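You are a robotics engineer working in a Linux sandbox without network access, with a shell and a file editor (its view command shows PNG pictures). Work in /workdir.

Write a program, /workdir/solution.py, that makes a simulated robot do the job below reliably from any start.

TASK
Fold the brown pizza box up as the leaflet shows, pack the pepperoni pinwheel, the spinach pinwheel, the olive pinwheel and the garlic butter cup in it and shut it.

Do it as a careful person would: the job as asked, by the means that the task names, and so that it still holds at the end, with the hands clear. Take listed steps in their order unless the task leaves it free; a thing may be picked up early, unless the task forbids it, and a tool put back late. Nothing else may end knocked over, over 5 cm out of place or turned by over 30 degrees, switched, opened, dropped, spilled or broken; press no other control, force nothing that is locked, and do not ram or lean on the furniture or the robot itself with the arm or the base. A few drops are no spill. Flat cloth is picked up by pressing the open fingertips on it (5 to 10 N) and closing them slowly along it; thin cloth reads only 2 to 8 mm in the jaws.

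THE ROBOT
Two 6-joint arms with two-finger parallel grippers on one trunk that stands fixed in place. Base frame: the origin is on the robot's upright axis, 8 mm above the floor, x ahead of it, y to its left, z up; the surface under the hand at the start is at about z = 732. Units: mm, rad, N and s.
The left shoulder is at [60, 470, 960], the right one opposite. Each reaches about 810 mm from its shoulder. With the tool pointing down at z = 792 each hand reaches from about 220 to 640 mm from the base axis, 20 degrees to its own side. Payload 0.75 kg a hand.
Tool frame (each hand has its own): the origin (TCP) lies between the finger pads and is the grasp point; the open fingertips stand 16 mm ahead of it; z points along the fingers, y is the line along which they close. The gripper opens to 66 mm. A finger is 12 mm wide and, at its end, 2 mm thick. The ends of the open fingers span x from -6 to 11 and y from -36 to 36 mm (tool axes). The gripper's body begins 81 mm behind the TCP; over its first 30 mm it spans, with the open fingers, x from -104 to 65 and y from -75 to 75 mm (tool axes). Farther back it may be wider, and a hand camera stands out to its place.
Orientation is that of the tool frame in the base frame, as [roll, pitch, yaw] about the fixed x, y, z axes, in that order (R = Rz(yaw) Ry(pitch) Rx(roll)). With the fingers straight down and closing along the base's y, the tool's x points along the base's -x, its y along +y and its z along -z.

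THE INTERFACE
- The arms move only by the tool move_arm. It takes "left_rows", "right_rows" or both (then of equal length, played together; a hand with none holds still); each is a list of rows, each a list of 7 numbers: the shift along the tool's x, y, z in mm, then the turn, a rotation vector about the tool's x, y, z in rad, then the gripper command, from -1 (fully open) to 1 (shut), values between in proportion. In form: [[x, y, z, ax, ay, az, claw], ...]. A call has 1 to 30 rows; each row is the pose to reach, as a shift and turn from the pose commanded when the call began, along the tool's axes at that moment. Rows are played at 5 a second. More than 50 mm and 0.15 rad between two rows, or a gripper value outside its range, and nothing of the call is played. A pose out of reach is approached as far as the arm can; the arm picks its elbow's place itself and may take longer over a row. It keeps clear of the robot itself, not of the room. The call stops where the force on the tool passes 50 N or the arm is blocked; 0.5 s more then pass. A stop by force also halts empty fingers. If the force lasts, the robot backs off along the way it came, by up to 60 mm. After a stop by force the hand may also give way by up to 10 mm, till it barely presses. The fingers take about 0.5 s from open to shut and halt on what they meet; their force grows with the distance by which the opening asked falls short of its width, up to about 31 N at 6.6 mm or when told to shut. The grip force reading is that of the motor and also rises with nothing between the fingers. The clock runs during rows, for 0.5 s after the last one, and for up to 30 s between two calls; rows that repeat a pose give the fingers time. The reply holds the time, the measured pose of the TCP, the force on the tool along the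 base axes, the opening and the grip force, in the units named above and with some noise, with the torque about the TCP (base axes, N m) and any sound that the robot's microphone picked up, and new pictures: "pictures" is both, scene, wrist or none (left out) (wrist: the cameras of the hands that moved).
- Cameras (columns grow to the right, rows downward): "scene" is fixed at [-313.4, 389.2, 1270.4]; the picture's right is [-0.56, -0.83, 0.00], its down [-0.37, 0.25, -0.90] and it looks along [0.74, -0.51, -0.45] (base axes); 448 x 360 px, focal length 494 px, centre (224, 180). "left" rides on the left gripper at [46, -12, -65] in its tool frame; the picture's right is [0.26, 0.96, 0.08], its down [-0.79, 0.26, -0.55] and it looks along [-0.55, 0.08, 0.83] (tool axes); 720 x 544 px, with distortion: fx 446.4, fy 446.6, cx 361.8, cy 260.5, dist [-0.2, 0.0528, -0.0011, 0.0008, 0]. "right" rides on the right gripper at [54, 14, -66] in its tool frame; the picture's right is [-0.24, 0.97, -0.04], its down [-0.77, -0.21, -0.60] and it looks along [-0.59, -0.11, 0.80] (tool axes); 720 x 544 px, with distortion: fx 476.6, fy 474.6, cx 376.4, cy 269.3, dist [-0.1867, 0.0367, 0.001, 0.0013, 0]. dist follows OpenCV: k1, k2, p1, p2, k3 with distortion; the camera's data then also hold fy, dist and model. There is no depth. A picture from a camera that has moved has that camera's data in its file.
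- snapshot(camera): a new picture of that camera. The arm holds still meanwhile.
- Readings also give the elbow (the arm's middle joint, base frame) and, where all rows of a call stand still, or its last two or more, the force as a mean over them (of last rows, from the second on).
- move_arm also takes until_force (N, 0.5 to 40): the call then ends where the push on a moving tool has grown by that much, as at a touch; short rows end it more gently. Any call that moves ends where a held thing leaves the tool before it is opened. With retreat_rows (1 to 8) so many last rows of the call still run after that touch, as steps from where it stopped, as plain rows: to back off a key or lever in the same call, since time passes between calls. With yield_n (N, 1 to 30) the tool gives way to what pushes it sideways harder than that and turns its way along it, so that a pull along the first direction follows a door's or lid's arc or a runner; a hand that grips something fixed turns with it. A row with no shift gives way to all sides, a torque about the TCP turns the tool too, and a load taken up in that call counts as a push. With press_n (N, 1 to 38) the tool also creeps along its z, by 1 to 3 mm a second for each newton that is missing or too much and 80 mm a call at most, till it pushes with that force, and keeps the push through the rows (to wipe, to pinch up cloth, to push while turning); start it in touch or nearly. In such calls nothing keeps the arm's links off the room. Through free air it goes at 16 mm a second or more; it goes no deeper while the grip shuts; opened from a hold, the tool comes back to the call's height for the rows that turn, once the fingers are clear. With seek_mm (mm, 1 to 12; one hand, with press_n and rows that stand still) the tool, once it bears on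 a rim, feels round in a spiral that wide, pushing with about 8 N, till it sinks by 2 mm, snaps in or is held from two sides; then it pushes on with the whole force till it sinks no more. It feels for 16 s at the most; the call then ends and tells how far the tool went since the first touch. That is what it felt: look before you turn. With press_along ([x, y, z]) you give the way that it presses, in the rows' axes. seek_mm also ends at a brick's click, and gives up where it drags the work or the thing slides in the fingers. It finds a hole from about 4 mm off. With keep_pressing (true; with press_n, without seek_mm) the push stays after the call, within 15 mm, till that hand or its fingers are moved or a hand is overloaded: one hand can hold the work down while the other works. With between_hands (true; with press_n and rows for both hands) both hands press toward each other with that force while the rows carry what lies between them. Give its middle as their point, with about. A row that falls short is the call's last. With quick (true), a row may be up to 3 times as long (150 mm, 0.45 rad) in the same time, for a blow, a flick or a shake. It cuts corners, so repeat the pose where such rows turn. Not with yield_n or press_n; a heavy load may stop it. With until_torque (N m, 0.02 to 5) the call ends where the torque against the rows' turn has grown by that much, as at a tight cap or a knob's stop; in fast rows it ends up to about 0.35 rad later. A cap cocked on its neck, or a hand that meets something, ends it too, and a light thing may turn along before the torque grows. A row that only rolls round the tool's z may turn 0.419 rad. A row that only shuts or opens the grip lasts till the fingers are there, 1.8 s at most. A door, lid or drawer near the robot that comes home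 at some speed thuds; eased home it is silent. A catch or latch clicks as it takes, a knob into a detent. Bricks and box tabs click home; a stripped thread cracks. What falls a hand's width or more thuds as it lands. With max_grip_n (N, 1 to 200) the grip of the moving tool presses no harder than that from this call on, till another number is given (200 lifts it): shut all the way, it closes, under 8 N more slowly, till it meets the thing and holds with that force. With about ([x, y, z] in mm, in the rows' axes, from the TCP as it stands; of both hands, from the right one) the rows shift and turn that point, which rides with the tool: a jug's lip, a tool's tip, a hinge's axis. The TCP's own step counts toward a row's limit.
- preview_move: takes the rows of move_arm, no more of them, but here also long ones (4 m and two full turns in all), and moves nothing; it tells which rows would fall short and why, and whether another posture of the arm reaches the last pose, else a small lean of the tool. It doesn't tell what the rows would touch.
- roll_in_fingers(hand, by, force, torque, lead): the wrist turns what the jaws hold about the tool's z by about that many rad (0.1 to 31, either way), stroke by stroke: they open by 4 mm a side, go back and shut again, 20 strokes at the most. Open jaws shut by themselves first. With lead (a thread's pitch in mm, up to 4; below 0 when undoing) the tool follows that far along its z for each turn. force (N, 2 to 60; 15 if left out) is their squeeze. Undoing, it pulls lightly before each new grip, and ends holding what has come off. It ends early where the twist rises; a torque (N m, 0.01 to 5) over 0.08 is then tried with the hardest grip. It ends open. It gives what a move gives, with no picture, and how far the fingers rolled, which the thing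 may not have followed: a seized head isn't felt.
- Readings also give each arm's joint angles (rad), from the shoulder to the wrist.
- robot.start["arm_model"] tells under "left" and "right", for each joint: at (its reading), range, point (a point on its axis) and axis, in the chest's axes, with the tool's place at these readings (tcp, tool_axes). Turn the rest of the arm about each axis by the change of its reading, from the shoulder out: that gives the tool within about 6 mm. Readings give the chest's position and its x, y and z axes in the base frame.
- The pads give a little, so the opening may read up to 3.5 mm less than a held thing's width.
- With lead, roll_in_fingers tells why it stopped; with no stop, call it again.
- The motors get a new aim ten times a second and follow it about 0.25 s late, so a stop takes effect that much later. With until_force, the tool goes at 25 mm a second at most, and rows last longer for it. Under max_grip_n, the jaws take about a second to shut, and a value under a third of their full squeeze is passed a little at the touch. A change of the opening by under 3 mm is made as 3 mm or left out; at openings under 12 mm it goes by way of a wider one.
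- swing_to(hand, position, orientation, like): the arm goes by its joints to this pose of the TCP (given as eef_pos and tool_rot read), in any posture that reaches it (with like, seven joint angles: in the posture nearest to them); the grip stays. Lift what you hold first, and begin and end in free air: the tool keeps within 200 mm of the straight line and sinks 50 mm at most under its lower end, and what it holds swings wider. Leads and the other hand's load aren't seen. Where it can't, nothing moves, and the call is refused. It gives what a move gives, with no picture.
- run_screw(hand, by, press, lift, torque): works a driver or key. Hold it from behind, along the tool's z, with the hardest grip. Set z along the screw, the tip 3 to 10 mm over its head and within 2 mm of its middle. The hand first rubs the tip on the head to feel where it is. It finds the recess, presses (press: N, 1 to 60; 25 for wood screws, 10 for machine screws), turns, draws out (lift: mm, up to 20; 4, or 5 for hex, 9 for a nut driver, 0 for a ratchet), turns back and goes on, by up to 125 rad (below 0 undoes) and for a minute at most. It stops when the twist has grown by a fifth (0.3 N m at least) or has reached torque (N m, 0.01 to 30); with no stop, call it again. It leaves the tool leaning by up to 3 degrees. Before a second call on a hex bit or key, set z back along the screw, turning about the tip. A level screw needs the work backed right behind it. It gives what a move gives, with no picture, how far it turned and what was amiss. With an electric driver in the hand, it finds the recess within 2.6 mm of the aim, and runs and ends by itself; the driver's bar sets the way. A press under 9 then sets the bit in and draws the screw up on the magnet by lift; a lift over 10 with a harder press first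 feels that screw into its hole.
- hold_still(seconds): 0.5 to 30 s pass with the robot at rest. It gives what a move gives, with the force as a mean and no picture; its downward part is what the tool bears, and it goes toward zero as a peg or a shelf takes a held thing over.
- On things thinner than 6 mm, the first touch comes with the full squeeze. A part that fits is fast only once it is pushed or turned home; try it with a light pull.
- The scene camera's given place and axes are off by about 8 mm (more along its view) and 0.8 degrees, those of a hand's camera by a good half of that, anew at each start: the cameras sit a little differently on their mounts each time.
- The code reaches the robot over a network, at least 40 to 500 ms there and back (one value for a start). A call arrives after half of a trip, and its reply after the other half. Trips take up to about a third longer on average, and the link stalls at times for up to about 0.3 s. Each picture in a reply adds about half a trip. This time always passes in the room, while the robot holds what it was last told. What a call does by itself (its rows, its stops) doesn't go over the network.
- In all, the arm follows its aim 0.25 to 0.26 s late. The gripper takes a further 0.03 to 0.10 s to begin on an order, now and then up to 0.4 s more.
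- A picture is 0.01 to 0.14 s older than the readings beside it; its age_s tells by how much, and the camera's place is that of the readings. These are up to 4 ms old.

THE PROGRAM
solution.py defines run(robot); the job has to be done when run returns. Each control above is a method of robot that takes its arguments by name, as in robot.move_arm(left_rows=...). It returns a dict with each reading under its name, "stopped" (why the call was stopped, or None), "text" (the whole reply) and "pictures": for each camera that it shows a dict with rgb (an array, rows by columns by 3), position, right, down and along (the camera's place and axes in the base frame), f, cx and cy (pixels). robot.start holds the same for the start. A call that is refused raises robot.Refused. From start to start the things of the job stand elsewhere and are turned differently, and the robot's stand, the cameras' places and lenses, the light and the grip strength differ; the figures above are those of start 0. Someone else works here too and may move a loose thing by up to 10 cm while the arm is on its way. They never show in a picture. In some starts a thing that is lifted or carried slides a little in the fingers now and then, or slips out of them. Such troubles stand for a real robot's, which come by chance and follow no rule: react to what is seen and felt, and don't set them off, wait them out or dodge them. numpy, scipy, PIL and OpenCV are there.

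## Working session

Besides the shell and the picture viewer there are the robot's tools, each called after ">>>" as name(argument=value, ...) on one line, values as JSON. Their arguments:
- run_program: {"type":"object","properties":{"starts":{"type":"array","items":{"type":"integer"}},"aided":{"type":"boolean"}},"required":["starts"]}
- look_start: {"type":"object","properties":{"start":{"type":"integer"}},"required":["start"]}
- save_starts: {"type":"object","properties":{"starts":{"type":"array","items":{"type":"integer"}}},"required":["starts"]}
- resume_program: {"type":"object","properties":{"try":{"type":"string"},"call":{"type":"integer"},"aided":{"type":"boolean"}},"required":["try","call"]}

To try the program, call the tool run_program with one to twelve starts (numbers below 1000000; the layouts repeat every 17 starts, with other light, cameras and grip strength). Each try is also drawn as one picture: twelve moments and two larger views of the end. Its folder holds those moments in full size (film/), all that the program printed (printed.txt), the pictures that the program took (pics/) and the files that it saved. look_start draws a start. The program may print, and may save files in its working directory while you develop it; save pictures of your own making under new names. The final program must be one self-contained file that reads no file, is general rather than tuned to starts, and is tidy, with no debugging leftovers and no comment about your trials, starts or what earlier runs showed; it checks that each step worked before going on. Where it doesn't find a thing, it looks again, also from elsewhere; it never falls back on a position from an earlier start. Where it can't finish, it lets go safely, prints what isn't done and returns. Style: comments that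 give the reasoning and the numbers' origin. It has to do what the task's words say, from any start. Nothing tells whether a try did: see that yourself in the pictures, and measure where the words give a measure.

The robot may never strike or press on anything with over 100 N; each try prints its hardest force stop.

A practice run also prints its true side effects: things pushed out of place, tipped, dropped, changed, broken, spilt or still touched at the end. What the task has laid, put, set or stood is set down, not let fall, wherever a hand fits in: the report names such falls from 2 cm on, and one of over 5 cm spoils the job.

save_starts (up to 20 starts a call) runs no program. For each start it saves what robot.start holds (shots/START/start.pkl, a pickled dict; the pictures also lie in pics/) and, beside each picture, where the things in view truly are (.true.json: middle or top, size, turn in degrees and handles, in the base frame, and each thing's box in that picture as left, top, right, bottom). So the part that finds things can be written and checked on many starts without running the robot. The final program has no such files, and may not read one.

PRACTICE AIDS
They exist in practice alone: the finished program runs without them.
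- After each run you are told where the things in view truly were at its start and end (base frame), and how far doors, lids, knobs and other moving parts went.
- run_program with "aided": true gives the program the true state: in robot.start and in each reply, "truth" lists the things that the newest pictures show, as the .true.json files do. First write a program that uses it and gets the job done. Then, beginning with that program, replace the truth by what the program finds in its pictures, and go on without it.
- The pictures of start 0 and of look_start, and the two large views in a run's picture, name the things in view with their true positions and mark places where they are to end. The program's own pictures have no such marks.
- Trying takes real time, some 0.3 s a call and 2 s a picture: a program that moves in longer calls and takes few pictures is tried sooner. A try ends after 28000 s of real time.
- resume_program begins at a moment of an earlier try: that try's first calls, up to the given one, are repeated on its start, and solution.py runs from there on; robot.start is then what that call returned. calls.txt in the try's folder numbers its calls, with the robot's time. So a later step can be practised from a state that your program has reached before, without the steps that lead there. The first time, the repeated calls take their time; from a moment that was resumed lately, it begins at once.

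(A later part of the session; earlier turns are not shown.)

```bash
cd /workdir && sed -n 1,330p src/70_job.py
```

```text
# --------------------------------------------------------------------------- the job

SET = 0.6
BENCH_X, BENCH_Z = 186, 858  # the robot keeps its hands out of x < 175, z < 850; the rest is for joint offsets


def hand_corners(pose):
    """Corners of the hand's rail, its camera and the housing opposite."""
    blocks = (((-33, 33), (-75, 75), (-110, -81)), ((40, 65), (-26, 26), (-85, -58)),
              ((-104, -55), (-24, 24), (-135, -93)))
    return apply(pose, [(x, y, z) for xs, ys, zs in blocks for x in xs for y in ys for z in zs])


def clear_of_bench(pose):
    corners = hand_corners(pose)
    return not np.any((corners[:, 0] < BENCH_X) & (corners[:, 2] < BENCH_Z))


def leaning(toward, degrees, camera_side):
    """Tool axes with the fingers down and the hand's body leaning toward a level direction."""
    return pointing(-sin(degrees) * unit(toward) - cos(degrees) * Z, camera_side)


class Job:
    def __init__(self, robot):
        self.rig = Rig(robot)
        self.left, self.right = (self.rig.arms[name] for name in HANDS)
        self.cameras = {arm: HandCamera(self.rig, arm) for arm in (self.left, self.right)}
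        self.play = self.rig.play
        self.box = None
        self.parked = []
        self.springback = 18

    @property
    def table(self):
        return self.box.pose[2, 3] - HALF_CARD

    def rest_way(self, arm):
        way = Way(arm)
        if way.end[2, 3] < self.table + 110:
            way.by(-way.end[:3, 2] * 5, push=0 * Z)
            toward = unit((arm.points[0] - way.end[:3, 3]) * (1, 1, 0))
            way.by((self.table + 110 - way.end[2, 3]) * Z + 10 * toward, 150)
        return way.swing(frame(pointing(-Z, -Y), (350, arm.side * 330, 930)))

    # ---- food

    def grasps(self, arm, point):
        """Tool poses that take a round thing at this point by its sides, the most upright first."""
        inward = unit((arm.points[0] - point) * (1, 1, 0))
        for lean in (0, 8, -8, 16, -16, 24, 30):
            for yaw in (0, 25, -25, 50, -50, 75, -75):
                back = turn(Z, yaw) @ inward
                axes = leaning(back, lean, back)
                pose = frame(axes, point - axes @ vec(3, 0, 6))
                if clear_of_bench(pose) and all(arm.reaches(shift(up * Z - 12 * inward) @ pose) for up in (0, 60)):
                    yield pose

    def plan_carry(self, arm, source, targets, height):
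        grasps = list(self.grasps(arm, source))
        for target in targets:
            a, b = ((p - arm.points[0])[:2] for p in (source, target))
            for grasp in grasps:
                for extra in (0, 30, -30, 60, -60):
                    yaw = np.degrees(np.arctan2(b[1], b[0]) - np.arctan2(a[1], a[0])) + extra
                    place = shift(target - source) @ hinge(source, Z, yaw) @ grasp
                    try:
                        way = Way(arm).swing(grasp)
                        first = len(way.steps)
                        way.by(height * Z).line(shift(height * Z) @ place, 300).line(place)
                    except Failed:
                        continue
                    if clear_of_bench(place) and min(step[4] for step in way.steps[first:]) > 0.2:
                        return grasp, place, target
        raise Failed("no way to carry")

    def carry(self, arm, source, targets, height=28):
        for _ in range(4):
            grasp, place, target = self.plan_carry(arm, source, targets, height)
            self.play(Way(arm).swing(shift(60 * Z) @ grasp, OPEN).line(shift(35 * Z) @ grasp))
            seen = self.food_near(arm, source)
            moved, source = seen - source, seen
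            if np.linalg.norm(moved) < 6:
                break
        grasp = shift(moved) @ grasp
        self.play(Way(arm).line(shift(25 * Z) @ grasp, 30).line(grasp, 40))
        self.play(Way(arm).stay(1, opening=0).stay(4), max_grip_n=2)
        self.note(f"grip {arm.gap} {self.rig.reply[arm.name + '_grasp_force']}")
        self.play(Way(arm).by(height * Z, 60).line(shift(height * Z) @ place, 150).stay(1).line(place, 40))
        self.play(Way(arm).stay(1, opening=OPEN).stay(2).by(60 * Z))
        return target

    def clear_table(self):
        self.outward = max(0, self.box.pose[0, 3] - 412)
        food = self.find_food()
        food.sort(key=lambda p: -p[1])

        def free(places):
            points = [vec(x, y, self.table + 14) for x, y in places]
            return [p for p in points if all(np.linalg.norm(p - other) > 76 for other in food + self.parked)]

        while food:
            point = food.pop(0)
            if next(self.grasps(self.left, point), None) is None:
                self.play(self.rest_way(self.left))
                point = self.carry(self.right, point, free((x, y) for y in (20, 70, 120) for x in (370, 450)))
                self.play(self.rest_way(self.right))
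            self.parked.append(self.carry(self.left, point, free((x, y) for y in (385, 470) for x in (570, 490, 410))))
        self.play(self.rest_way(self.left))

    # ---- holding and moving the box

    def over(self, arm, pose, opening=OPEN, height=75):
        """A way that lifts the hand over the walls and brings it above a pose."""
        way = Way(arm).stay(2 if arm.push.any() else 1, push=0 * Z)
        if np.linalg.norm(way.end[:3, 3] - pose[:3, 3]) < 20:
            height = 15
        lifted = [shift(max(0, self.table + height - apply(p, TIP)[2]) * Z) @ p for p in (way.end, pose)]
        way.line(lifted[0]).stay(1)
        if np.abs(arm.solve(lifted[1])[0] - arm.aim).max() < 1:
            return way.line(lifted[1], 150, opening).stay(1)
        return way.by(30 * Z).swing(shift(30 * Z) @ lifted[1], opening).stay(1).line(lifted[1])

    def hold(self, arm, x, y, lean=32, force=18, brace=0 * X):
        """Presses the box on the table with both fingertips, which keep it from turning."""
        behind = Y * arm.side
        pose = self.box.pose @ tip_at((x, y, HALF_CARD + 5 * sin(lean)), leaning(behind, lean, -behind))
        way = self.over(arm, pose).line(shift(12 * Z) @ pose).line(pose, 30).stay(2, push=-force * Z)
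        self.play(way.stay(1, push=self.box.pose[:3, :3] @ brace - force * Z))

    def end_contact(self, arm, clearance=0):
        """The tool pose, in the box's frame, with the fingertips on the table against this arm's end of the box."""
        name, edge, wall, lean = ("front", INNER_EDGE, FRONT, 30) if arm is self.left else ("flap", FLAP_EDGE, FLAP, 7)
        y = abs(edge) if self.box.angles[name] < 45 else abs(wall) + HALF_CARD
        return tip_at((15, arm.side * (y + clearance), -1), leaning(arm.side * Y, lean, -X), arm.side * OPEN / 2)

    def move_box(self, x, y, yaw):
        """Slides the box to a place between the fingertips of both hands."""
        for _ in range(6):
            self.look(self.right)
            begin = self.box.pose
            move, spin = vec(x, y, begin[2, 3]) - begin[:3, 3], yaw - np.degrees(rotvec(begin[:3, :3])[2])
            if abs(move[0]) < 10 and abs(move[1]) < 15 and abs(spin) < 3:
                return
            arms = [self.right, self.left]
            if not self.left.reaches(shift(-15 * Y) @ begin @ self.end_contact(self.left)):
                arms, move, spin = [self.right], 70 * begin[:3, 1], 0
            beside = {arm: begin @ self.end_contact(arm, 10) for arm in arms}
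            self.play(*(self.over(arm, beside[arm]).line(shift(12 * Z) @ beside[arm]).line(beside[arm], 30)
                        .stay(2, push=-6 * Z) for arm in arms))
            rows = int((np.linalg.norm(move) + 6 * abs(spin)) / 8) + 2
            path = [frame(turn(Z, spin * part) @ begin[:3, :3], begin[:3, 3] + move * part)
                    for part in np.linspace(0, 1, rows)]
            ways = []
            for arm in arms:
                contact = self.end_contact(arm)
                drag = 4 * unit(((path[-1] - begin) @ contact)[:3, 3])
                way = Way(arm).through([begin @ self.end_contact(arm, gap) for gap in (7, 4, 2, 0)])
                grip = -5 * arm.side * begin[:3, 1] - 5 * Z
                ways.append(way.stay(3, push=grip).stay(1, push=grip + drag).through([pose @ contact for pose in path]))
            self.play(*ways)
            self.box.pose = path[-1]
            for arm in arms:
                self.trace(arm, "moved")
            self.play(*(Way(arm).line(path[-1] @ self.end_contact(arm, 10), 30, push=-2 * Z).by(80 * Z, push=0 * Z)
                        for arm in arms))
        raise Failed("the box does not slide to where both hands reach it")

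    # ---- folding

    def crease(self, name, along):
        """A frame on a crease: x points out along the unfolded panel, z to where it folds."""
        panel = PANELS[name]
        out = np.cross(Z, panel.axis)
        axes = np.column_stack([out, np.cross(Z, out), Z])
        return self.box.panel(panel.parent) @ frame(axes, panel.point + np.abs(panel.axis) * along)

    def scoop(self, name, along, camera_side, lean=12):
        """A function that gives the pose with the outer fingertip at (out, up) from a crease."""
        crease = self.crease(name, along)
        axes = leaning(crease[:3, 0], lean, self.box.pose[:3, :3] @ camera_side)
        side = OPEN / 2 * np.sign(axes[:, 1] @ crease[:3, 0])
        return lambda out, up: tip_at(apply(crease, (out, 0, up)), axes, side)

    def prise_up(self, arm, name, length, along, camera_side, to=36, force=13):
        crease, aside = self.crease(name, along), self.box.pose[:3, :3] @ camera_side
        axes, outward = crease[:3, :3], crease[:3, 0]

        def at(angle, lean, tilt, yaw, off=0 * X):
            slopes = np.tan(np.radians((lean, tilt, yaw)))
            tool = pointing(slopes[1] * aside - slopes[0] * outward - Z, aside - slopes[2] * outward)
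            edge = apply(crease, turn(-Y, angle) @ (length, 0, -HALF_CARD) + off)
            return tip_at(edge - 5 * tool[:, 0], tool, OPEN / 2 * np.sign(tool[:, 1] @ outward))

        corner, stepped, under = (10, 0, 14), (10, 15, 14), (16, 15, -5)
        way = self.over(arm, at(0, *corner, 7 * X)).line(at(0, *corner, (7, 0, 14)))
        way.line(at(0, *corner, 7 * X), 30).stay(2, push=-8 * Z)
        way.line(at(0, *corner), 15).stay(5, push=axes @ (-force, 0, -8))
        way.line(at(0, *corner, Z), 1, push=-force * outward).line(at(0, *corner, 3.7 * Z), 5, push=axes @ (-force, 0, 1))
        self.play(way)
        self.play(Way(arm).line(at(0, *stepped, 4 * Z), 15).stay(2).line(at(0, *under, 4.5 * Z), 15))
        way = Way(arm).stay(2, push=axes @ (-8, 0, 1))
        for angle in np.linspace(np.degrees(7 / length), to, 8):
            way.line(at(angle, *under), 6 + angle / 3, push=axes @ turn(-Y, angle) @ (-8, 0, 3))
        self.play(way)
        self.trace(arm, "prised", name, along)

    def touching(self, name, angle, pose, hull):
        """Moves a pose along a panel's normal till a finger just touches its outer face."""
        panel = self.box.folded({name: angle}).panel(name)
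        local = apply(inverse(panel) @ pose, hull)
        pose = shift(-(local[PANELS[name].outside_by(local) < 0, 2].max() + HALF_CARD) * panel[:3, 2]) @ pose
        return pose @ shift(-max(0, self.table + 3 - apply(pose, hull)[:, 2].min()) * Z)

    def bend(self, arm, name, at, radius, to, opening=OPEN, force=4, dwell=8, extra=0):
        """Pushes a panel round its crease, keeps it there till the crease has set, and lets it back."""
        axes, begin = self.crease(name, 0)[:3, :3], self.box.angles[name]
        hull = finger_hull(np.sign(at(radius, 0)[:3, 1] @ axes @ (1, 0, -1)), opening, 1)

        def pose(angle):
            return self.touching(name, angle, at(radius * cos(angle), radius * sin(angle)), hull)

        def off(angle):
            return shift(12 * unit(axes @ turn(-Y, angle) @ -Z * (1, 1, 0))) @ pose(angle)

        way = self.over(arm, off(begin), opening, 70 if opening < OPEN or begin > 40 else 30).line(off(begin)).stay(1)
        for angle in np.linspace(begin, to, int((to - begin) / 8) + 2):
            way.line(pose(angle), 50, push=axes @ turn(-Y, angle) @ (-2 * force * max(0, 1 - angle / 60), 0, force))
        self.play(way, max_grip_n=200)
        if extra:
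            self.trace(arm, f"first {to}", name, 0)
            to, touched = to + extra, apply(arm.pose(), TIP)
            normal = axes @ turn(-Y, to) @ Z
            for _ in range(8):
                self.play(Way(arm).line(pose(to), 20, push=force * normal).stay(2))
                gone = (apply(arm.pose(), TIP) - touched) @ normal
                force = np.clip(force + 0.8 * (radius * np.radians(extra) - gone), 0, 24)
            dwell = 3
        self.rig.wait(dwell)
        self.trace(arm, f"pushed to {to}", name, 0)
        way, rest = Way(arm), max(begin, SET * to)
        for angle in np.linspace(to, rest - 8, 5)[1:]:
            way.line(pose(angle), 60, push=0 * Z)
        way.line(off(rest - 8))
        self.play(way.by((self.table + 75 - apply(way.end, TIP)[2]) * Z))
        self.box.angles[name] = rest

    def lift_edge(self, arm, name, length, along, camera_side):
        self.play(self.over(arm, self.scoop(name, along, camera_side)(length, 0)))
        for force in (13, 13, 15, 17, 15, 17):
            self.look(arm)
            if self.box.angles[name] > 10:
                return
            self.prise_up(arm, name, length, along, camera_side, force=force)
            self.rig.wait(3)
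            self.play(Way(arm).by(22 * self.crease(name, along)[:3, 0], 30, push=0 * Z))
            self.box.angles[name] = 18
        raise Failed(f"the {name} does not come off the table")

    def raise_panel(self, arm, name, length, alongs, camera_side, to, extra=0):
        self.lift_edge(arm, name, length, alongs[0], camera_side)
        self.bend(arm, name, self.scoop(name, alongs[1], camera_side), length - 11, to, extra=extra)
        self.look(arm)

    def raise_sides(self):
        for name, side, x, place in (("far side", 1, -25, (375, 105, 0)),
                                     ("near side", -1, 15, (414 + self.outward, 20, -9))):
            if self.box.angles[name] > 70:
                continue
            self.move_box(*place)
            self.hold(self.right, x, -12, brace=6 * side * X)
            self.raise_panel(self.left, name, SIDE_EDGE - SIDE, (45, 82), -Y, 135, 14)

    def fold_ear(self, arm, name):
        behind, opening = self.box.pose[:3, 1] * arm.side, 32
        crease = self.crease(name, np.sign(PANELS[name].corners[0, 0]) * (SIDE + 14))

        def at(out, up):
            outside = unit(crease[:3, :3] @ (up, 0, -out))
            axes = leaning((outside + 0.5 * behind) * (1, 1, 0), 14, -behind)
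            return tip_at(apply(crease, (out, 0, up)), axes, -opening / 2 * np.sign(axes[:, 1] @ crease[:3, 2]))

        self.bend(arm, name, at, 45, 140, opening, force=1)
        self.look(arm)
        if self.box.angles[name] < 65:
            raise Failed(f"the {name} does not stay folded")

    def fold_ears(self):
        self.move_box(392, 0, 0)
        for folder, holder, end, y in ((self.left, self.right, "front", -30), (self.right, self.left, "back", 20)):
            self.play(self.rest_way(folder))
            self.hold(holder, 0, y, force=12)
            for side in ("far", "near"):
                self.fold_ear(folder, f"{side} {end} ear")

    def raise_front(self):
        arm, length = self.left, INNER_EDGE - FRONT
        self.play(self.rest_way(arm))
        self.hold(self.right, 0, -19)
        self.play(self.over(arm, self.scoop("front", 0, -X)(length, 0)))
        self.look(arm)
        self.prise_up(arm, "front", length, 0, -X, to=20, force=10)
        at, inward = self.scoop("front", 0, -X, 38), -self.box.pose[:3, 1]
        self.play(Way(arm).line(at(98 * cos(32), 98 * sin(32)), 30, push=1 * inward))
        self.look(arm)
        self.play(Way(arm).line(at(32, 24), 40))
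        self.look(arm)
        self.play(Way(arm).line(at(18, 36), 40, push=3 * inward).line(at(HALF_CARD, 40), 40, push=5 * inward))
        self.rig.wait(8)
        self.trace(arm, "front up", "front")
        self.look(arm)
        self.play(Way(arm).line(at(60, 60), 70, push=0 * Z).line(at(140, 80)))
        self.look(arm)

    def nudge_sides(self):
        for name in ("far side", "near side"):
            self.play(Way(self.left).by((self.table + 110 - apply(self.left.pose(), TIP)[2]) * Z))
            self.play(self.over(self.left, self.scoop(name, 74, -Y, 0)(20, 60), height=105))
            self.bend(self.left, name, self.scoop(name, 74, -Y, 0), 38, 94, force=2, dwell=1)
            self.look(self.left)

    def roll_over(self):
        arm, crease = self.left, self.crease("front", 0)
        inward = -crease[:3, 0]

        def at(out, up, opening=46, lean=15):
            axes = leaning(-inward, lean, -self.box.pose[:3, 0])
            return tip_at(apply(crease, (out, 0, up)), axes, opening / 2 * np.sign(axes[:, 1] @ inward))

        way = self.over(arm, at(100, 70), 46, 115).line(at(100, 70)).stay(1)
```

```bash
cd /workdir && sed -n 330,450p src/70_job.py; cat dev/dev.py dev/cal_tmp.py dev/dbg.py; cat mock pr sheet
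```

```text
        way = self.over(arm, at(100, 70), 46, 115).line(at(100, 70)).stay(1)
        for angle in (50, 60, 70, 80, 90):
            way.line(at(88 * cos(angle), 88 * sin(angle)), 50)
        self.play(way, max_grip_n=200)
        self.trace(arm, "up", "front")
        self.look(arm)
        way = Way(arm)
        for angle in (60, 40, 20, 0, -20, -40):
            out, up = -7 - 36 * cos(angle) + HALF_CARD * sin(angle), 51 + 36 * sin(angle) + HALF_CARD * cos(angle)
            lean = np.interp(angle, (-50, 0), (0, 15))
            opening = (2 - out) / cos(lean) if angle < 0 else 46
            way.line(at(out, up, opening, lean), 25, opening, -3 * cos(angle) * Z)
        self.play(way)
        self.trace(arm, "rolled", "front")
        self.play(Way(self.right).stay(2, push=0 * Z).by(65 * Z - 20 * Y).by(-50 * Y))
        self.play(Way(arm).line(at(-27, 3, 30, -7), 20, 30, -5 * Z).stay(10))
        self.trace(arm, "down", "front")
        self.look(arm)
        self.play(Way(arm).stay(1, push=0 * Z).line(at(-3.5, 6, 0, -5), 15, 0).stay(5))
        self.trace(arm, "pinched", "front")
        self.rig.heard = ""
        for _ in range(3):
            self.play(Way(arm).stay(1, opening=16, push=0 * Z).line(at(-11.5, 20, 16, 0), 30).stay(1).stay(1, opening=0).stay(2),
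                      max_grip_n=200)
            self.play(Way(arm).stay(3).by(-14 * Z, 8, push=-8 * Z).stay(3), max_grip_n=9)
            self.trace(arm, "stroked", "front")
            if "click" in self.rig.heard:
                break
        self.play(Way(arm).stay(2, push=0 * Z).stay(2, opening=40).by(80 * Z), max_grip_n=200)
        self.seat_tabs()

    def seat_tabs(self):
        arm = self.left
        self.look(arm)
        pose = self.box.pose @ tip_at((0, FRONT - 5, 53), pointing(-Z, -Y))
        self.play(self.over(arm, pose, 40).line(pose, 30).stay(3, push=-16 * Z).stay(8))
        self.trace(arm, "seated")
        self.play(Way(arm).stay(3, push=0 * Z).by(40 * Z))

    def fold_wings(self):
        for name, side, x, place in (("far wing", 1, -25, (370, 140, 0)), ("near wing", -1, 15, (400 + self.outward, 175, 0))):
            self.move_box(*place)
            self.hold(self.left, x, -192, lean=26, brace=6 * side * X)
            self.raise_panel(self.right, name, WING_EDGE - WING, (-262, -298), Y, 152)

    def fold_flap(self):
        self.play(self.rest_way(self.right))
        self.hold(self.left, 10, -184, lean=28, brace=-6 * Y)
        self.raise_panel(self.right, "flap", FLAP - FLAP_EDGE, (0, -50), -X, 160)

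    def raise_back(self):
        arm, length = self.right, BACK - FLAP + HALF_CARD
        self.move_box(400, 40, 0)
        self.hold(self.left, 0, 0, brace=-6 * Y)
        self.play(self.over(arm, self.scoop("back", 0, -X)(length, 0)))
        self.look(arm)
        self.prise_up(arm, "back", length, 0, -X, to=7, force=9)
        at = self.scoop("back", 0, -X, 38)
        self.play(Way(arm).line(at(227 * cos(13), 227 * sin(13)), 30, push=0 * Z))
        self.look(arm)
        way = Way(arm)
        for angle in range(18, 91, 8):
            way.line(at(208 * cos(angle), 208 * sin(angle)), 70)
        self.play(way.line(at(-25, 205), 50))
        self.rig.wait(8)
        self.trace(arm, "back up", "back")
        self.look(arm)
        way = Way(arm)
        for radius, angle in ((208, 85), (208, 70), (208, 55), (212, 40), (300, 36)):
            way.line(at(radius * cos(angle), radius * sin(angle)))
        self.play(way)
        self.box.angles["back"] = 50
        self.look(arm)

    def shut(self):
        arm, crease = self.right, self.crease("back", 0)

        def guide(y, up):
            return self.box.pose @ tip_at((0, y + 5, up), leaning(Y, 32, -Y))

        def at(back, lid, along):
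            point = apply(self.box.folded({"back": back, "lid": lid}).panel("lid"), (0, LID - along, -HALF_CARD - 1))
            return tip_at(point, leaning(crease[:3, 0], np.interp(back + lid, (95, 130), (50, 28)), -X))

        self.play(self.over(self.left, guide(FRONT + 8, 40)).line(guide(FRONT + 8, 40), 40).line(guide(FRONT + 2, 40), 30))
        self.play(Way(arm).line(shift(-25 * Y + 10 * Z) @ at(30, 9, 215), opening=0).stay(2))
        way = Way(arm).line(at(30, 9, 190)).line(at(36, 9, 165), 50)
        for step in ((45, 12, 160), (55, 15, 150), (64, 18, 130), (72, 20, 95), (80, 22, 65), (90, 25, 60), (90, 40, 70),
                     (90, 55, 85), (90, 70, 100)):
            way.line(at(*step), 40)
        self.box.angles.update(back=90, lid=70)
        self.play(way)
        self.look(self.left)
        self.play(Way(arm).line(at(90, 77, 100), 20))
        self.trace(arm, "landed")
        self.look(self.left)
        self.play(Way(self.left).line(guide(FRONT + 8, 42)).line(guide(FRONT + 8, 63)).stay(1).line(guide(FRONT - 16, 63), 20))
        self.trace(self.left, "tucked")
        self.look(self.left)
        self.play(Way(arm).line(at(90, 82, 100), 20))
        self.trace(arm, "in")
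        self.play(Way(self.left).line(guide(FRONT + 12, 63)).line(guide(FRONT + 10, 40)).line(guide(FRONT + 2, 40), 30))
        self.look(self.left)
        self.box.angles.update(lid=90)
        self.play(Way(arm).line(at(90, 90, 102), 20))
        for force in (5, 12, 20):
            self.play(Way(arm).stay(3, push=3 * Y - force * Z).stay(10))
            self.trace(arm, f"pressed {force}")
            self.look(self.left)
        self.rig.wait(10)
        self.play(self.rest_way(self.left))
        self.play(Way(arm).stay(3, push=0 * Z).by(30 * Z, 10))
        self.look(arm)
import os,sys,traceback,base64
class Dev(Job):
    """Truth-driven perception, logging and checkpoints."""
    def __init__(s,robot):
        s.spy=robot if type(robot).__name__=='MR' else Spy(robot)
        if not all(h in s.spy.start['pictures'] for h in HANDS):
            s.spy.start=dict(s.spy.start,pictures={h:s.spy.snapshot(camera=h)['pictures'][h] for h in HANDS})
        super().__init__(s.spy); s.E=np.eye(4); s.nv=0; s.outward=0
    def note(s,t): s.spy.say(t)
    def trace(s,a,t,name=None,along=0):
        F=inverse(s.crease(name,along) if name else s.box.pose); sd=a.gap/2*np.sign((F@a.pose())[0,1]) if name else 0
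        s.spy.say(f"  {t} tip {apply(F@a.pose(),TIP+sd*Y)} aim {apply(F@a.pose(a.aim),TIP+sd*Y)} F {np.array(s.rig.reply[a.name+'_force']).round()} oF {np.linalg.norm(s.rig.reply[('left' if a is s.right else 'right')+'_force']):.0f} gap {a.gap:.0f}")
    def calibrate(s):
        t=s.spy.tb.pose; s.box=Box(calibrate(s.rig,{a.name:c for a,c in s.cameras.items()},t)); s.E=s.box.pose@inverse(t)
        s.play(s.rest_way(s.left),s.rest_way(s.right))
    def tfood(s): return {t['name']:vec(*apply(s.E,t['centre'])[:2],s.table+14) for t in s.spy.truth if 'pinw' in t['name'] or 'cup' in t['name']}
    def find_food(s):
        s.spy.snapshot(camera='scene'); f=s.tfood()
        for p in ((330,100,950),(450,150,950)):
            if len(f)<4: s.play(Way(s.left).swing(frame(pointing(-Z,-X),p))); s.keep(s.left,'food'); f.update(s.tfood())
        return list(f.values())
    def keep(s,arm,tag):
        pic=s.spy.snapshot(camera=arm.name)['pictures'][arm.name]; v=s.cameras[arm].view(pic); s.nv+=1
        pickle.dump(dict(pic=pic,pose=v.pose,blind=v.blind>0,tpose=s.E@s.spy.tb.pose,tang=s.spy.tb.angles,seen=s.spy.tb.seen,pose0=s.box.pose,ang0=s.box.angles,hands={a.name:(a.pose(),a.gap) for a in s.cameras},arm=arm.name,truth=s.spy.truth,E=s.E),open(f'v{s.spy.n+BASE:04d}_{tag}.pkl','wb'))
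    def food_near(s,arm,p):
        s.keep(arm,'food'); return min(s.tfood().values(),key=lambda q:np.linalg.norm(q-p))
    def look(s,arm,*a,**k):
        s.spy.snapshot(camera='scene'); s.keep(arm,'box'); t=s.spy.tb
        s.box=Box(s.E@t.pose,{k:(t.angles[k] if k in t.seen else v) for k,v in s.box.angles.items()}); s.spy.say('L')
    def state(s): return dict(cal={a.name:(a.offsets,inverse(c.reported_mount)@c.mount,a.command,a.aim,a.heading,a.trim,a.push,a.opening) for a,c in s.cameras.items()},box=s.box and (s.box.pose,s.box.angles),other={k:getattr(s,k) for k in ('E','parked','outward')})
    def restore(s,st):
        for a,c in s.cameras.items(): a.offsets,m,a.command,a.aim,a.heading,a.trim,a.push,a.opening=st['cal'][a.name]; c.mount=c.reported_mount@m
        s.box=st['box'] and Box(*st['box']); s.__dict__.update(st['other'])
def run(robot):
    try:
        j=Dev(robot)
        if STATE: j.restore(pickle.loads(base64.b64decode(STATE)))
        else:
            for a in j.cameras: j.rig.anchor(a)
        for st in STEPS:
            print('STEP',st,'call',j.spy.n+BASE); getattr(j,st)()
            j.rig._take(j.spy.hold_still(seconds=.5))
            pickle.dump((j.spy.n+BASE,j.state()),open(f'after_{st}.pkl','wb'))
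        j.spy.say('END')
    except Exception: print(traceback.format_exc()[-1200:])
    print(' '*3500)
def flat_edges(view, pose, rng):
    P=[];N=[]
    for name,pn in PANELS.items():
        for i in pn.cuts:
            if name in ('front','back') or ('ear' in name and i==4): continue
            n=max(1,int(np.linalg.norm(pn.sides[i])/5))
            for f in (np.arange(n)+.5)/n:
                p=pn.corners[i]+pn.sides[i]*f
                if name=='inner' and i==2:
                    if 30<abs(p[0])<70:
                        if not 36<abs(p[0])<64: continue
                        p=p+3*Y
                P.append(p); N.append(pn.normals[i])
    P=apply(pose,P); N=np.array(N)@pose[:3,:3].T
    P[:,2]+=np.where(((view.pose[:3,3]-P)*N).sum(1)>0,-1.5,1.5)
    uv,n=view.across(P,np.cross(Z,N)); n*=np.sign(((view.project(P+N*.5)-uv)*n).sum(1))[:,None]
    g=uv[:,None]+n[:,None]*np.arange(-rng,rng+1.)[:,None]
    pr=sample(view.warmth,g); bad=sample(view.blind,g,1)
    d=(pr[:,:-2]-pr[:,2:])*((bad[:,:-2]+bad[:,2:])==0); off,hh=peak(d); ok=(hh>.05)&(bad[:,rng-3:rng+4].sum(1)==0)
    return apply(inverse(pose),P[ok]),(uv+n*off[:,None])[ok],n[ok]
def calibrate(rig,cams,pose):
    views=[]
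    for h,sg in (('right',-1),('left',1)):
        arm=rig.arms[h]; oth=rig.arms['left' if h=='right' else 'right']
        rig.play(Way(oth).swing(frame(pointing(-Z,-X),(330,-sg*450,960))))
        for T in survey_poses(cams[h],pose):
            rig.play(Way(arm).swing(T).stay(1)); views.append(cams[h].look())
    FE=[v.camera.finger_edges(v) for v in views]
    x=np.zeros(28); pose0=pose
    def unpack(x):
        for i,h in enumerate(HANDS):
            rig.arms[h].offsets=x[12*i:12*i+6]/1000; cams[h].mount=cams[h].reported_mount@nudge(x[12*i+6:12*i+12])
        return pose0@nudge(np.r_[x[24:27],0,0,x[27]])
    sig=np.r_[np.tile([8,6,6,25,25,25,3.5,3.5,3.5,6,6,6],2),50,50,50,100]
    for rng,sc in ((50,15),(30,6),(16,3),(8,1.5),(5,.7)):
        E=[flat_edges(v,pose,rng) for v in views]
        def res(x):
            B=unpack(x); out=[x/sig*sc*2]
            for v,(P,m,n),(Pf,mf,nf) in zip(views,E,FE):
                out.append(((v.project(apply(B,P),v.camera.arm.pose(v.q)@v.camera.mount)-m)*n).sum(1))
                out.append(((v.project(Pf,v.camera.mount)-mf)*nf).sum(1)*.3)
            return np.concatenate(out)
        r=least_squares(res,x,loss='soft_l1',f_scale=sc,max_nfev=12); x=r.x; pose=unpack(x)
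        for v in views: v.camera.place(v)
    print('cal med %.2f'%np.median(abs(r.fun)),x[:12],x[12:24],x[24:],[len(e[0]) for e in E])
    print('CAL=',x[:24].round(2).tolist()); print('POSE=',pose.round(5).tolist())
    return pose
def setup(robot,CAL=None):
    spy=Spy(robot); rig=Rig(spy)
    if 'left' not in rig.reply['pictures'] or 'right' not in rig.reply['pictures']:
        rig.reply=dict(rig.reply,pictures={h:spy.snapshot(camera=h)['pictures'][h] for h in HANDS})
    cams={h:HandCamera(rig,rig.arms[h]) for h in HANDS}
    for i,h in enumerate(HANDS):
        rig.arms[h].opening=rig.arms[h].gap
        rig.anchor(rig.arms[h])
        if CAL: x=np.array(CAL); rig.arms[h].offsets=x[12*i:12*i+6]/1000; cams[h].mount=cams[h].reported_mount@nudge(x[12*i+6:12*i+12])
    return spy,rig,cams

def looking_at(camera,wrist,target,roll):
    mount,eye=camera.mount,wrist
    for _ in range(6):
        along=unit(target-eye)
        back=(camera.arm.points[0]-wrist)*(1,1,0)-300*Z
        axes=turn(along,roll)@pointing(along,back)@pointing(mount[:3,2],X).T
        pose=frame(axes,wrist+200*axes[:,2]); eye=apply(pose,mount[:3,3])
    return pose
def survey_poses(camera,pose):
    sh=camera.arm.points[0]*(1,1,0)
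    target=apply(pose,(0,np.clip(apply(inverse(pose),sh)[1]/5,-20,100),0))
    out=(target-sh)*(1,1,0); d=np.linalg.norm(out)
    for roll,short,aside,height in ((-145,120,0,1180),(-75,40,-10,1090),(0,-60,0,1150),(0,200,0,1090),(75,40,10,1090),(145,200,0,1090)):
        wrist=sh+turn(Z,aside)@unit(out)*np.clip(min(d,640)-short,230,520)+height*Z
        wrist[0]=min(wrist[0],470)
        T=looking_at(camera,wrist,target,roll)
        if camera.arm.solve(T)[1]<.1: yield T
import pickle, zlib
np.set_printoptions(precision=1, suppress=True, linewidth=200)
TN={'left side':'far side','right side':'near side','left front ear':'far front ear','right front ear':'near front ear','left back ear':'far back ear','right back ear':'near back ear','front wall':'front','wall top':'top','inner wall':'inner','back wall':'back','lid':'lid','left lid wing':'far wing','right lid wing':'near wing','lid flap':'flap'}
AB={'far side':'fS','near side':'nS','far front ear':'fFE','near front ear':'nFE','far back ear':'fBE','near back ear':'nBE','far wing':'fW','near wing':'nW'}
def true_box(truth, prev=None):
    T={t['name']:t for t in truth}; ang=dict(prev.angles) if prev else dict.fromkeys(PANELS,0.)
    for a,b in TN.items():
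        if 'brown pizza box '+a in T: ang[b]=T['brown pizza box '+a]['now']
    if 'brown pizza box' in T:
        b=T['brown pizza box']; pose=frame(turn(Z,b['yaw']-180),b['centre']); tilt=b['tilt']
    else: pose=prev.pose if prev else np.eye(4); tilt=-1
    if tilt==0:
        b0=Box(np.eye(4),ang); P=[np.zeros(3)]; Q=[b['centre']]
        for a,n in TN.items():
            t=T.get('brown pizza box '+a)
            if t and PANELS[n].parent=='floor': P.append(PANELS[n].point); Q.append(t['pivot'])
            elif t and n in('top','inner','lid','flap') and abs(ang['front' if n in('top','inner') else 'back'])<1: P.append(apply(b0.panel(n),PANELS[n].point)); Q.append(t['pivot'])
        r=least_squares(lambda x:np.r_[(apply(pose@nudge(np.r_[x[:3],0,0,x[3]]),P)-Q).ravel(),x[3]*.06],np.zeros(4)).x; pose=pose@nudge(np.r_[r[:3],0,0,r[3]])
    B=Box(pose,ang); B.tilt=tilt; B.seen=[b for a,b in TN.items() if 'brown pizza box '+a in T]
    return B
class Spy:
    """Wraps the robot: logs every reply, keeps the truth."""
    def __init__(s, robot):
        s.r=robot; s.start=robot.start; s.Refused=robot.Refused; s.n=0; s.log=[]; s.tb=None; s.last=robot.start; s.note('start',{},robot.start); s.n=0
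    def note(s,name,kw,o):
        s.n+=1
        if o.get('truth'): s.tb=true_box(o['truth'],s.tb); s.truth=o['truth']
        if 'clock' in o: s.last=o
        odd=[l for l in o['text'].split('\n') if not l.startswith(('left_','right_','chest','clock','left joints','right joints','taken','pictures','stops so far'))]
        if odd: print('   #',s.n,odd)
    def __getattr__(s,name):
        def f(**kw):
            o=getattr(s.r,name)(**kw); s.note(name,kw,o); return o
        return f
    def say(s,tag=''):
        b=s.tb
        if b is None: print(f'[{s.n} {s.last["clock"]:.0f}s] {tag}'); return
        print(f'[{s.n} {s.last["clock"]:.0f}s] {tag} |',*b.pose[:3,3].round().astype(int),'yaw %.0f'%np.degrees(rotvec(b.pose[:3,:3])[2]),f'tilt {b.tilt}' if b.tilt else '',' '.join(f'{AB.get(k,k)}{"=" if k in b.seen else "?"}{v:.0f}' for k,v in b.angles.items() if abs(v)>.7))
#!/usr/bin/env python3
"""Runs the built solution.py's STEPS on a kinematic mock; prints reach failures and least clearances per play()."""
import sys,pickle,inspect
exec(open('/workdir/solution.py').read())
from scipy.spatial import cKDTree
class MR:
    mock=1; n=0; start=pickle.load(open('/workdir/shots/7/start.pkl','rb'))
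    def say(s,t): pass
    def hold_still(s,**k): return s.start
    def snapshot(s,**k): return s.start
def cloud(gap):
    B=(((-33,33),(-75,75),(-110,-81)),((42,65),(-25,25),(-82,-58)),((-104,-55),(-22,22),(-135,-93)),((-30,30),(-25,25),(-230,-110)))
    P=[(x,y,z) for b in B for x in np.linspace(*b[0],6) for y in np.linspace(*b[1],11) for z in np.linspace(*b[2],7)]
    F=[(x,s*(gap/2+y),16.2-k) for s in(1,-1) for k in np.linspace(0,95,20) for x in np.linspace(max(-30,-2-.34*k-.5*max(0,k-40)),min(22,8+.22*k),4) for y in (min(5,.09*k),min(24,2+.38*k))]
    return np.array(P),np.array(F)
class M(Dev):
    def look(s,*a,**k): pass
    def trace(s,*a,**k): pass
    def keep(s,*a,**k): pass
    def food_near(s,a,p): return p
    def mplay(s,*ways,**k):
        n=max(len(w.steps) for w in ways); m=dict(hands=999,bench=999,table=999,box=999,leaf=999,elbow=9,wrist=9,roll=0); touch=set()
        for i in range(n):
            for w in ways: st=w.steps[min(i,len(w.steps)-1)]; a=w.arm; a.q=a.aim=st[:6]; a.opening=st[6]; a.gap=max(st[6],0); a.push=st[7:]
            C=[]
            for a in (s.left,s.right):
                P,F=(apply(a.pose(),c) for c in cloud(a.gap)); J=a._chain(a.q)[1]; fore=np.vstack([np.linspace(J[2],J[4],12)+d*22 for d in np.r_[np.eye(3),-np.eye(3)]]); P=np.vstack([P,fore]); A=np.vstack([P,F]); C.append(A)
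                m['bench']=min(m['bench'],np.maximum(A[:,0]-175,A[:,2]-850).min()); m['table']=min(m['table'],P[:,2].min()-s.table)
                m['leaf']=min(m['leaf'],np.maximum((515+2*s.outward+.72*(A[:,2]-s.table)-A[:,0])*.8,A[:,1]-0).min())
                if any(w.arm is a for w in ways): m['elbow']=min(m['elbow'],a.q[2]); m['wrist']=min(m['wrist'],a.q[4]); m['roll']=max(m['roll'],abs(a.q[5]),abs(a.q[3]))
                for nm,pn in PANELS.items():
                    l=apply(inverse(s.box.panel(nm)),F)
                    if nm!='floor' and np.hypot(np.maximum(pn.outside_by(l),0),l[:,2]).min()<6: touch.add(a.name[0]+':'+AB.get(nm,nm))
                    l=apply(inverse(s.box.panel(nm)),P); m['box']=min(m['box'],np.hypot(np.maximum(pn.outside_by(l),0),l[:,2]).min())
            m['hands']=min(m['hands'],cKDTree(C[0]).query(C[1])[0].min())
        lim=dict(hands=28,bench=10,table=25,box=12,leaf=5,elbow=.42,wrist=.25); bad={k:round(float(v),2) for k,v in m.items() if (v>2.85 if k=='roll' else v<lim[k])}
        s.rows+=n+4
        if bad or touch: print('  ',*[f'{f.function}:{f.lineno}' for f in inspect.stack()[1:3]],bad or '',*sorted(touch))
j=M(MR()); j.play=j.rig.play=j.mplay; j.rig.wait=j.rig.settle=lambda *a,**k:0; j.rows=0
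if STATE:
    j.restore(pickle.loads(base64.b64decode(STATE)))
    for a in j.cameras: a.q=a.aim; a.gap=a.opening
else:
    j.box=Box(frame(turn(Z,-4),(450,-235,735))); j.parked=[vec(x,y,j.table+14) for x,y in((560,370),(470,370),(300,370),(570,280))]; j.play(j.rest_way(j.left),j.rest_way(j.right))
for st in STEPS:
    if st in('calibrate','clear_table'): continue
    print(st)
    try: getattr(j,st)()
    except Failed as e: print('  FAILED',e,[(f.name,f.lineno) for f in traceback.extract_tb(sys.exc_info()[2])[1:-2]]); break
print('seconds',j.rows/5)
#!/bin/bash
# print the newest run's output
cd /workdir; n=$(ls runs | tail -1 | cut -d_ -f1); for d in runs/${n}_*; do echo "== $d"; sed 's/  */ /g; s/\[ /[/g' $d/printed.txt | grep -v -E '^( *$|CAL|POSE|left_|right_|chest)' | grep -E "${1:-.}" | cut -c1-${2:-400}; done; date
#!/usr/bin/env python3
"""./sheet cols width files... -> v/sheet.png (files: png/jpg or v*.pkl; name@x0,y0,x1,y1 crops)"""
import sys,pickle,cv2,numpy as np
c,w=int(sys.argv[1]),int(sys.argv[2]); I=[]
for f in sys.argv[3:]:
    f,_,cr=f.partition('@')
    im=pickle.load(open(f,'rb'))['pic']['rgb'][...,::-1] if f.endswith('pkl') else cv2.imread(f)
    if cr: a=list(map(int,cr.split(','))); im=im[a[1]:a[3],a[0]:a[2]]
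    im=cv2.resize(im,(w,w*3//4),interpolation=cv2.INTER_AREA); cv2.putText(im,f.split('/')[-1][:14],(3,12),0,.4,(0,255,255)); I.append(im)
I+=[I[0]*0]*(-len(I)%c); cv2.imwrite('/workdir/v/sheet.png',np.vstack([np.hstack(I[i:i+c]) for i in range(0,len(I),c)]))
```

```bash
cd /workdir; ls runs | tail -30; du -sh runs; ls runs/043_start7 runs/041_start7 | head -120; df -h . | tail -1
```

```text
018_start7
019_start7
020_start7
021_start7
022_start7
023_start7
024_start7
025_start7
026_start7
027_start7
028_start7
029_start7
030_start14
030_start7
031_start14
031_start7
032_start7
033_start7
034_start7
035_start7
036_start12
036_start3
036_start7
037_start7
038_start7
039_start7
040_start7
041_start7
042_start7
043_start7
1.4G	runs
runs/041_start7:
after_fold_flap.pkl
after_fold_wings.pkl
after_raise_back.pkl
after_seat_tabs.pkl
after_shut.pkl
calls.txt
film
film.png
pics
printed.txt
solution.py
v0260_box.pkl
v0265_box.pkl
v0271_box.pkl
v0276_box.pkl
v0284_box.pkl
v0289_box.pkl
v0291_box.pkl
v0297_box.pkl
v0302_box.pkl
v0310_box.pkl
v0315_box.pkl
v0322_box.pkl
v0330_box.pkl
v0335_box.pkl
v0338_box.pkl
v0344_box.pkl
v0349_box.pkl
v0356_box.pkl
v0361_box.pkl
v0364_box.pkl
v0369_box.pkl
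v0372_box.pkl
v0375_box.pkl
v0378_box.pkl
v0381_box.pkl
v0384_box.pkl
v0387_box.pkl
v0390_box.pkl
v0393_box.pkl
v0396_box.pkl
v0401_box.pkl
v0404_box.pkl
v0408_box.pkl

runs/043_start7:
after_shut.pkl
calls.txt
film
film.png
pics
printed.txt
solution.py
v0373_box.pkl
v0376_box.pkl
v0379_box.pkl
v0383_box.pkl
v0387_box.pkl
v0390_box.pkl
v0393_box.pkl
v0398_box.pkl
/dev/vda        252G  2.8G   79G   4% /
```

```bash
cd /workdir && ./pr . 220 | tail -40; sed 's/  */ /g; s/\[ /[/g' runs/041_start7/printed.txt | grep -v '^ *$' | cut -c1-230 | sed -n 25,50p
```

```text
== runs/043_start7
STEP shut call 367
[8 983s] L | 401 40 743 yaw 2 front=90 top=86 inner=94 back=90 lid=66 flap=94 fS=89 fFE=90 fBE?84 fW=87 nS=89 nBE?84 nW=88
[9 985s] landed tip [1. -0.5 76.5] aim [-0. -0.1 75.4] F [-6. -8. 2.] oF 6 gap 0 | 402 40 743 yaw 2 front=90 top=86 inner=94 back=90 lid=73 flap=94 fS=89 fFE=90 fBE?84 fW=87 nS=89 nBE?84 nW=88
[11 985s] L | 402 40 743 yaw 2 front=90 top=86 inner=94 back=90 lid=73 flap=94 fS=89 fFE=90 fBE?84 fW=87 nS=89 nBE?84 nW=88
[12 989s] tucked tip [1.2 87.8 64.6] aim [-0. 86. 63.] F [-4. 4. 2.] oF 10 gap 66 | 402 40 743 yaw 2 front=90 top=86 inner=94 back=90 lid=73 flap=100 fS=89 fFE=90 fBE?84 fW=87 nS=89 nBE?84 nW=88
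[14 989s] L | 402 40 743 yaw 2 front=90 top=86 inner=94 back=90 lid=73 flap=101 fS=89 fFE=90 fBE?84 fW=87 nS=89 nBE?84 nW=88
[15 992s] in tip [0.7 3.7 69.7] aim [-0. 1.7 66.9] F [-2. -4. 2.] oF 6 gap 0 | 402 40 743 yaw 2 front=90 top=86 inner=94 back=90 lid=78 flap=102 fS=89 fFE=90 fBE?84 fW=88 nS=89 nBE?84 nW=88
[18 994s] L | 402 40 743 yaw 2 front=89 top=86 inner=94 back=90 lid=78 flap=96 fS=89 fFE=90 fBE?84 fW=88 nS=89 nBE?84 nW=88
[20 999s] pressed 5 tip [-2.2 8.5 49.1] aim [-0. 5. 53.] F [-2. -3. 2.] oF 6 gap 0 | 401 40 743 yaw 2 front=89 top=86 inner=94 back=90 lid=90 flap=93 fS=89 fFE=90 fBE?84 fW=88 nS=89 nBE?84 nW=88
[22 999s] L | 401 40 743 yaw 2 front=89 top=86 inner=94 back=90 lid=90 flap=93 fS=89 fFE=90 fBE?84 fW=88 nS=89 nBE?84 nW=88
[23 1004s] pressed 12 tip [-2.5 6.8 45. ] aim [0.2 4.2 53. ] F [1. 0. 9.] oF 4 gap 0 | 401 40 743 yaw 2 front=90 top=86 inner=94 back=90 lid=92 flap=93 fS=89 fFE=90 fBE?84 fW=88 nS=89 nBE?84 nW=88
[25 1004s] L | 401 40 743 yaw 2 front=90 top=86 inner=94 back=90 lid=92 flap=93 fS=89 fFE=90 fBE?84 fW=88 nS=89 nBE?84 nW=88
[26 1008s] pressed 20 tip [-1.8 7.3 44.8] aim [0.8 5. 53. ] F [-3. -5. 18.] oF 6 gap 0 | 401 40 743 yaw 2 front=90 top=86 inner=94 back=90 lid=92 flap=93 fS=89 fFE=90 fBE?84 fW=88 nS=89 nBE?84 nW=88
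[28 1008s] L | 401 40 743 yaw 2 front=90 top=86 inner=94 back=90 lid=92 flap=93 fS=89 fFE=90 fBE?84 fW=88 nS=89 nBE?84 nW=88
[33 1027s] L | 401 40 744 yaw 2 tilt -1 front=90 top=86 inner=94 back=90 lid=92 flap=94 fS=90 fFE?90 fBE?84 fW?88 nS=90 nBE?84 nW=88
[34 1030s] END | 401 40 744 yaw 2 tilt -1 front=90 top=86 inner=94 back=90 lid=92 flap=94 fS=90 fFE?90 fBE?84 fW?88 nS=90 nBE?84 nW=88
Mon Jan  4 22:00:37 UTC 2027
[70 858s] prised tip [33. 2.5 21.5] aim [34.1 4.8 22.4] F [-2. -10. -2.] oF 26 gap 66 | 437 177 744 yaw 1 front?90 top=86 inner=94 flap=40 fS=89 fFE?90 fBE?83 fW=82 nS=89 nBE=83 nW=88
[74 864s] L | 437 177 744 yaw 1 front?90 top=86 inner=94 flap=20 fS=89 fFE?90 fBE?83 fW=82 nS=89 nBE=83 nW=88
[76 880s] pushed to 160 tip [-29.2 -51.1 10.1] aim [-28.6 -50. 12. ] F [-3. -4. 4.] oF 24 gap 66 | 437 177 744 yaw 1 front?90 top=86 inner=94 flap=157 fS=89 fFE?90 fBE?83 fW=82 nS=89 nBE=83 nW=88
[79 882s] L | 437 177 744 yaw 1 front?90 top=86 inner=94 flap=94 fS=89 fFE?90 fBE?83 fW=82 nS=89 nBE=83 nW=88
STEP raise_back call 336
[82 884s] L | 437 177 744 yaw 1 front?90 top=86 inner=94 flap=94 fS=89 fFE?90 fBE?83 fW=82 nS=89 nBE=83 nW=88
[85 902s] moved tip [11.8 -297.5 0.5] aim [15. -297.7 3. ] F [7. 2. -1.] oF 12 gap 66 | 399 38 744 yaw 1 front=90 top=86 inner=94 flap=93 fS=89 fFE=90 fBE?83 fW=82 nS=89 nBE?83 nW=88
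[85 902s] moved tip [10.3 66.8 15.2] aim [15. 69.9 15.5] F [-4. 9. 7.] oF 7 gap 66 | 399 38 744 yaw 1 front=90 top=86 inner=94 flap=93 fS=89 fFE=90 fBE?83 fW=82 nS=89 nBE?83 nW=88
[88 904s] L | 399 38 744 yaw 1 front=90 top=86 inner=94 flap=93 fS=89 fFE=90 fBE=83 fW=82 nS=89 nBE?83 nW=88
[93 916s] L | 399 37 743 yaw 1 front=90 top=86 inner=94 flap=93 fS=89 fFE=90 fBE?83 fW=82 nS=89 nBE=83 nW?88
[97 936s] prised tip [229.3 5.1 28.5] aim [231.2 4.8 25.9] F [-2. -10. -3.] oF 25 gap 66 | 400 38 746 yaw 2 front=90 top=86 inner=94 lid=7 flap=95 fS=89 fFE=90 fBE?83 fW=82 nS=89 nBE?83 nW=88
[100 939s] L | 400 38 750 yaw 2 front=90 top=86 inner=94 lid=7 flap=94 fS=89 fFE=90 fBE?83 fW=82 nS=89 nBE?83 nW=88
[103 957s] back up tip [-22.6 -1.1 197.1] aim [-23.9 -0.9 197.8] F [-6. -6. -0.] oF 21 gap 66 | 400 38 743 yaw 2 front=89 top=86 inner=94 back=79 lid=22 flap=94 fS=89 fFE=90 fBE?83 fW?82 nS=89 nBE=89 nW?88
[105 957s] L | 400 38 743 yaw 2 front=89 top=86 inner=94 back=79 lid=22 flap=94 fS=89 fFE=90 fBE?83 fW?82 nS=89 nBE?89 nW=88
[108 962s] L | 400 37 743 yaw 2 front=89 top=86 inner=94 back=34 lid?9 flap=94 fS=89 fFE=90 fBE=84 fW?82 nS=89 nBE=84 nW?88
STEP shut call 365
[113 975s] L | 400 39 743 yaw 2 front=90 top=86 inner=94 back?77 lid=17 flap=94 fS=89 fFE=90 fBE?84 fW=82 nS=89 nBE?84 nW=88
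[114 978s] shut 105 tip [-2.4 -99.9 139.3] aim [-1.8 -98.9 140.3] F [-6. -6. -0.] oF 2 gap 66 | 400 39 743 yaw 1 front=90 top=86 inner=94 back?77 lid=18 flap=94 fS=89 fFE=90 fBE?84 fW=82 nS=89 nBE?84 nW=88
[116 978s] L | 400 39 743 yaw 1 front=90 top=86 inner=94 back=87 lid=18 flap=94 fS=89 fFE=90 fBE?84 fW=82 nS=89 nBE?84 nW=88
[117 980s] shut 120 tip [0.1 -74.2 128.6] aim [-0.8 -72.6 128.9] F [-5. -6. 0.] oF 3 gap 66 | 400 39 744 yaw 1 front=90 top=86 inner=94 back=90 lid=27 flap=94 fS=89 fFE=90 fBE?84 fW=82 nS=89 nBE?84 nW=88
[119 980s] L | 400 39 743 yaw 1 front=90 top=86 inner=94 back=90 lid=28 flap=94 fS=89 fFE=90 fBE?84 fW=82 nS=89 nBE?84 nW=88
[120 982s] shut 130 tip [-0.9 -57.9 118. ] aim [-1.6 -56.8 117.9] F [-4. -6. 2.] oF 2 gap 66 | 400 39 743 yaw 1 front=90 top=86 inner=94 back=90 lid=37 flap=94 fS=89 fFE=90 fBE?84 fW=82 nS=89 nBE?84 nW=88
[122 982s] L | 400 39 743 yaw 1 front=90 top=86 inner=94 back=90 lid=38 flap=94 fS=89 fFE=90 fBE?84 fW=82 nS=89 nBE?84 nW=88
[123 985s] shut 140 tip [-0.9 -43.3 105.2] aim [-1.6 -43.3 104.7] F [-6. -8. 2.] oF 2 gap 66 | 400 39 743 yaw 1 front=90 top=86 inner=94 back=90 lid=47 flap=94 fS=89 fFE=90 fBE?84 fW=86 nS=89 nBE?84 nW=88
[125 985s] L | 400 39 743 yaw 1 front=90 top=86 inner=94 back=90 lid=47 flap=94 fS=89 fFE=90 fBE?84 fW=86 nS=89 nBE?84 nW=88
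[126 987s] shut 150 tip [-0.9 -31.9 90.2] aim [-1.6 -32.3 89. ] F [-5. -7. 3.] oF 2 gap 66 | 400 39 743 yaw 1 front=90 top=86 inner=94 back=90 lid=57 flap=94 fS=89 fFE=90 fBE?84 fW=87 nS=89 nBE?84 nW=88
```

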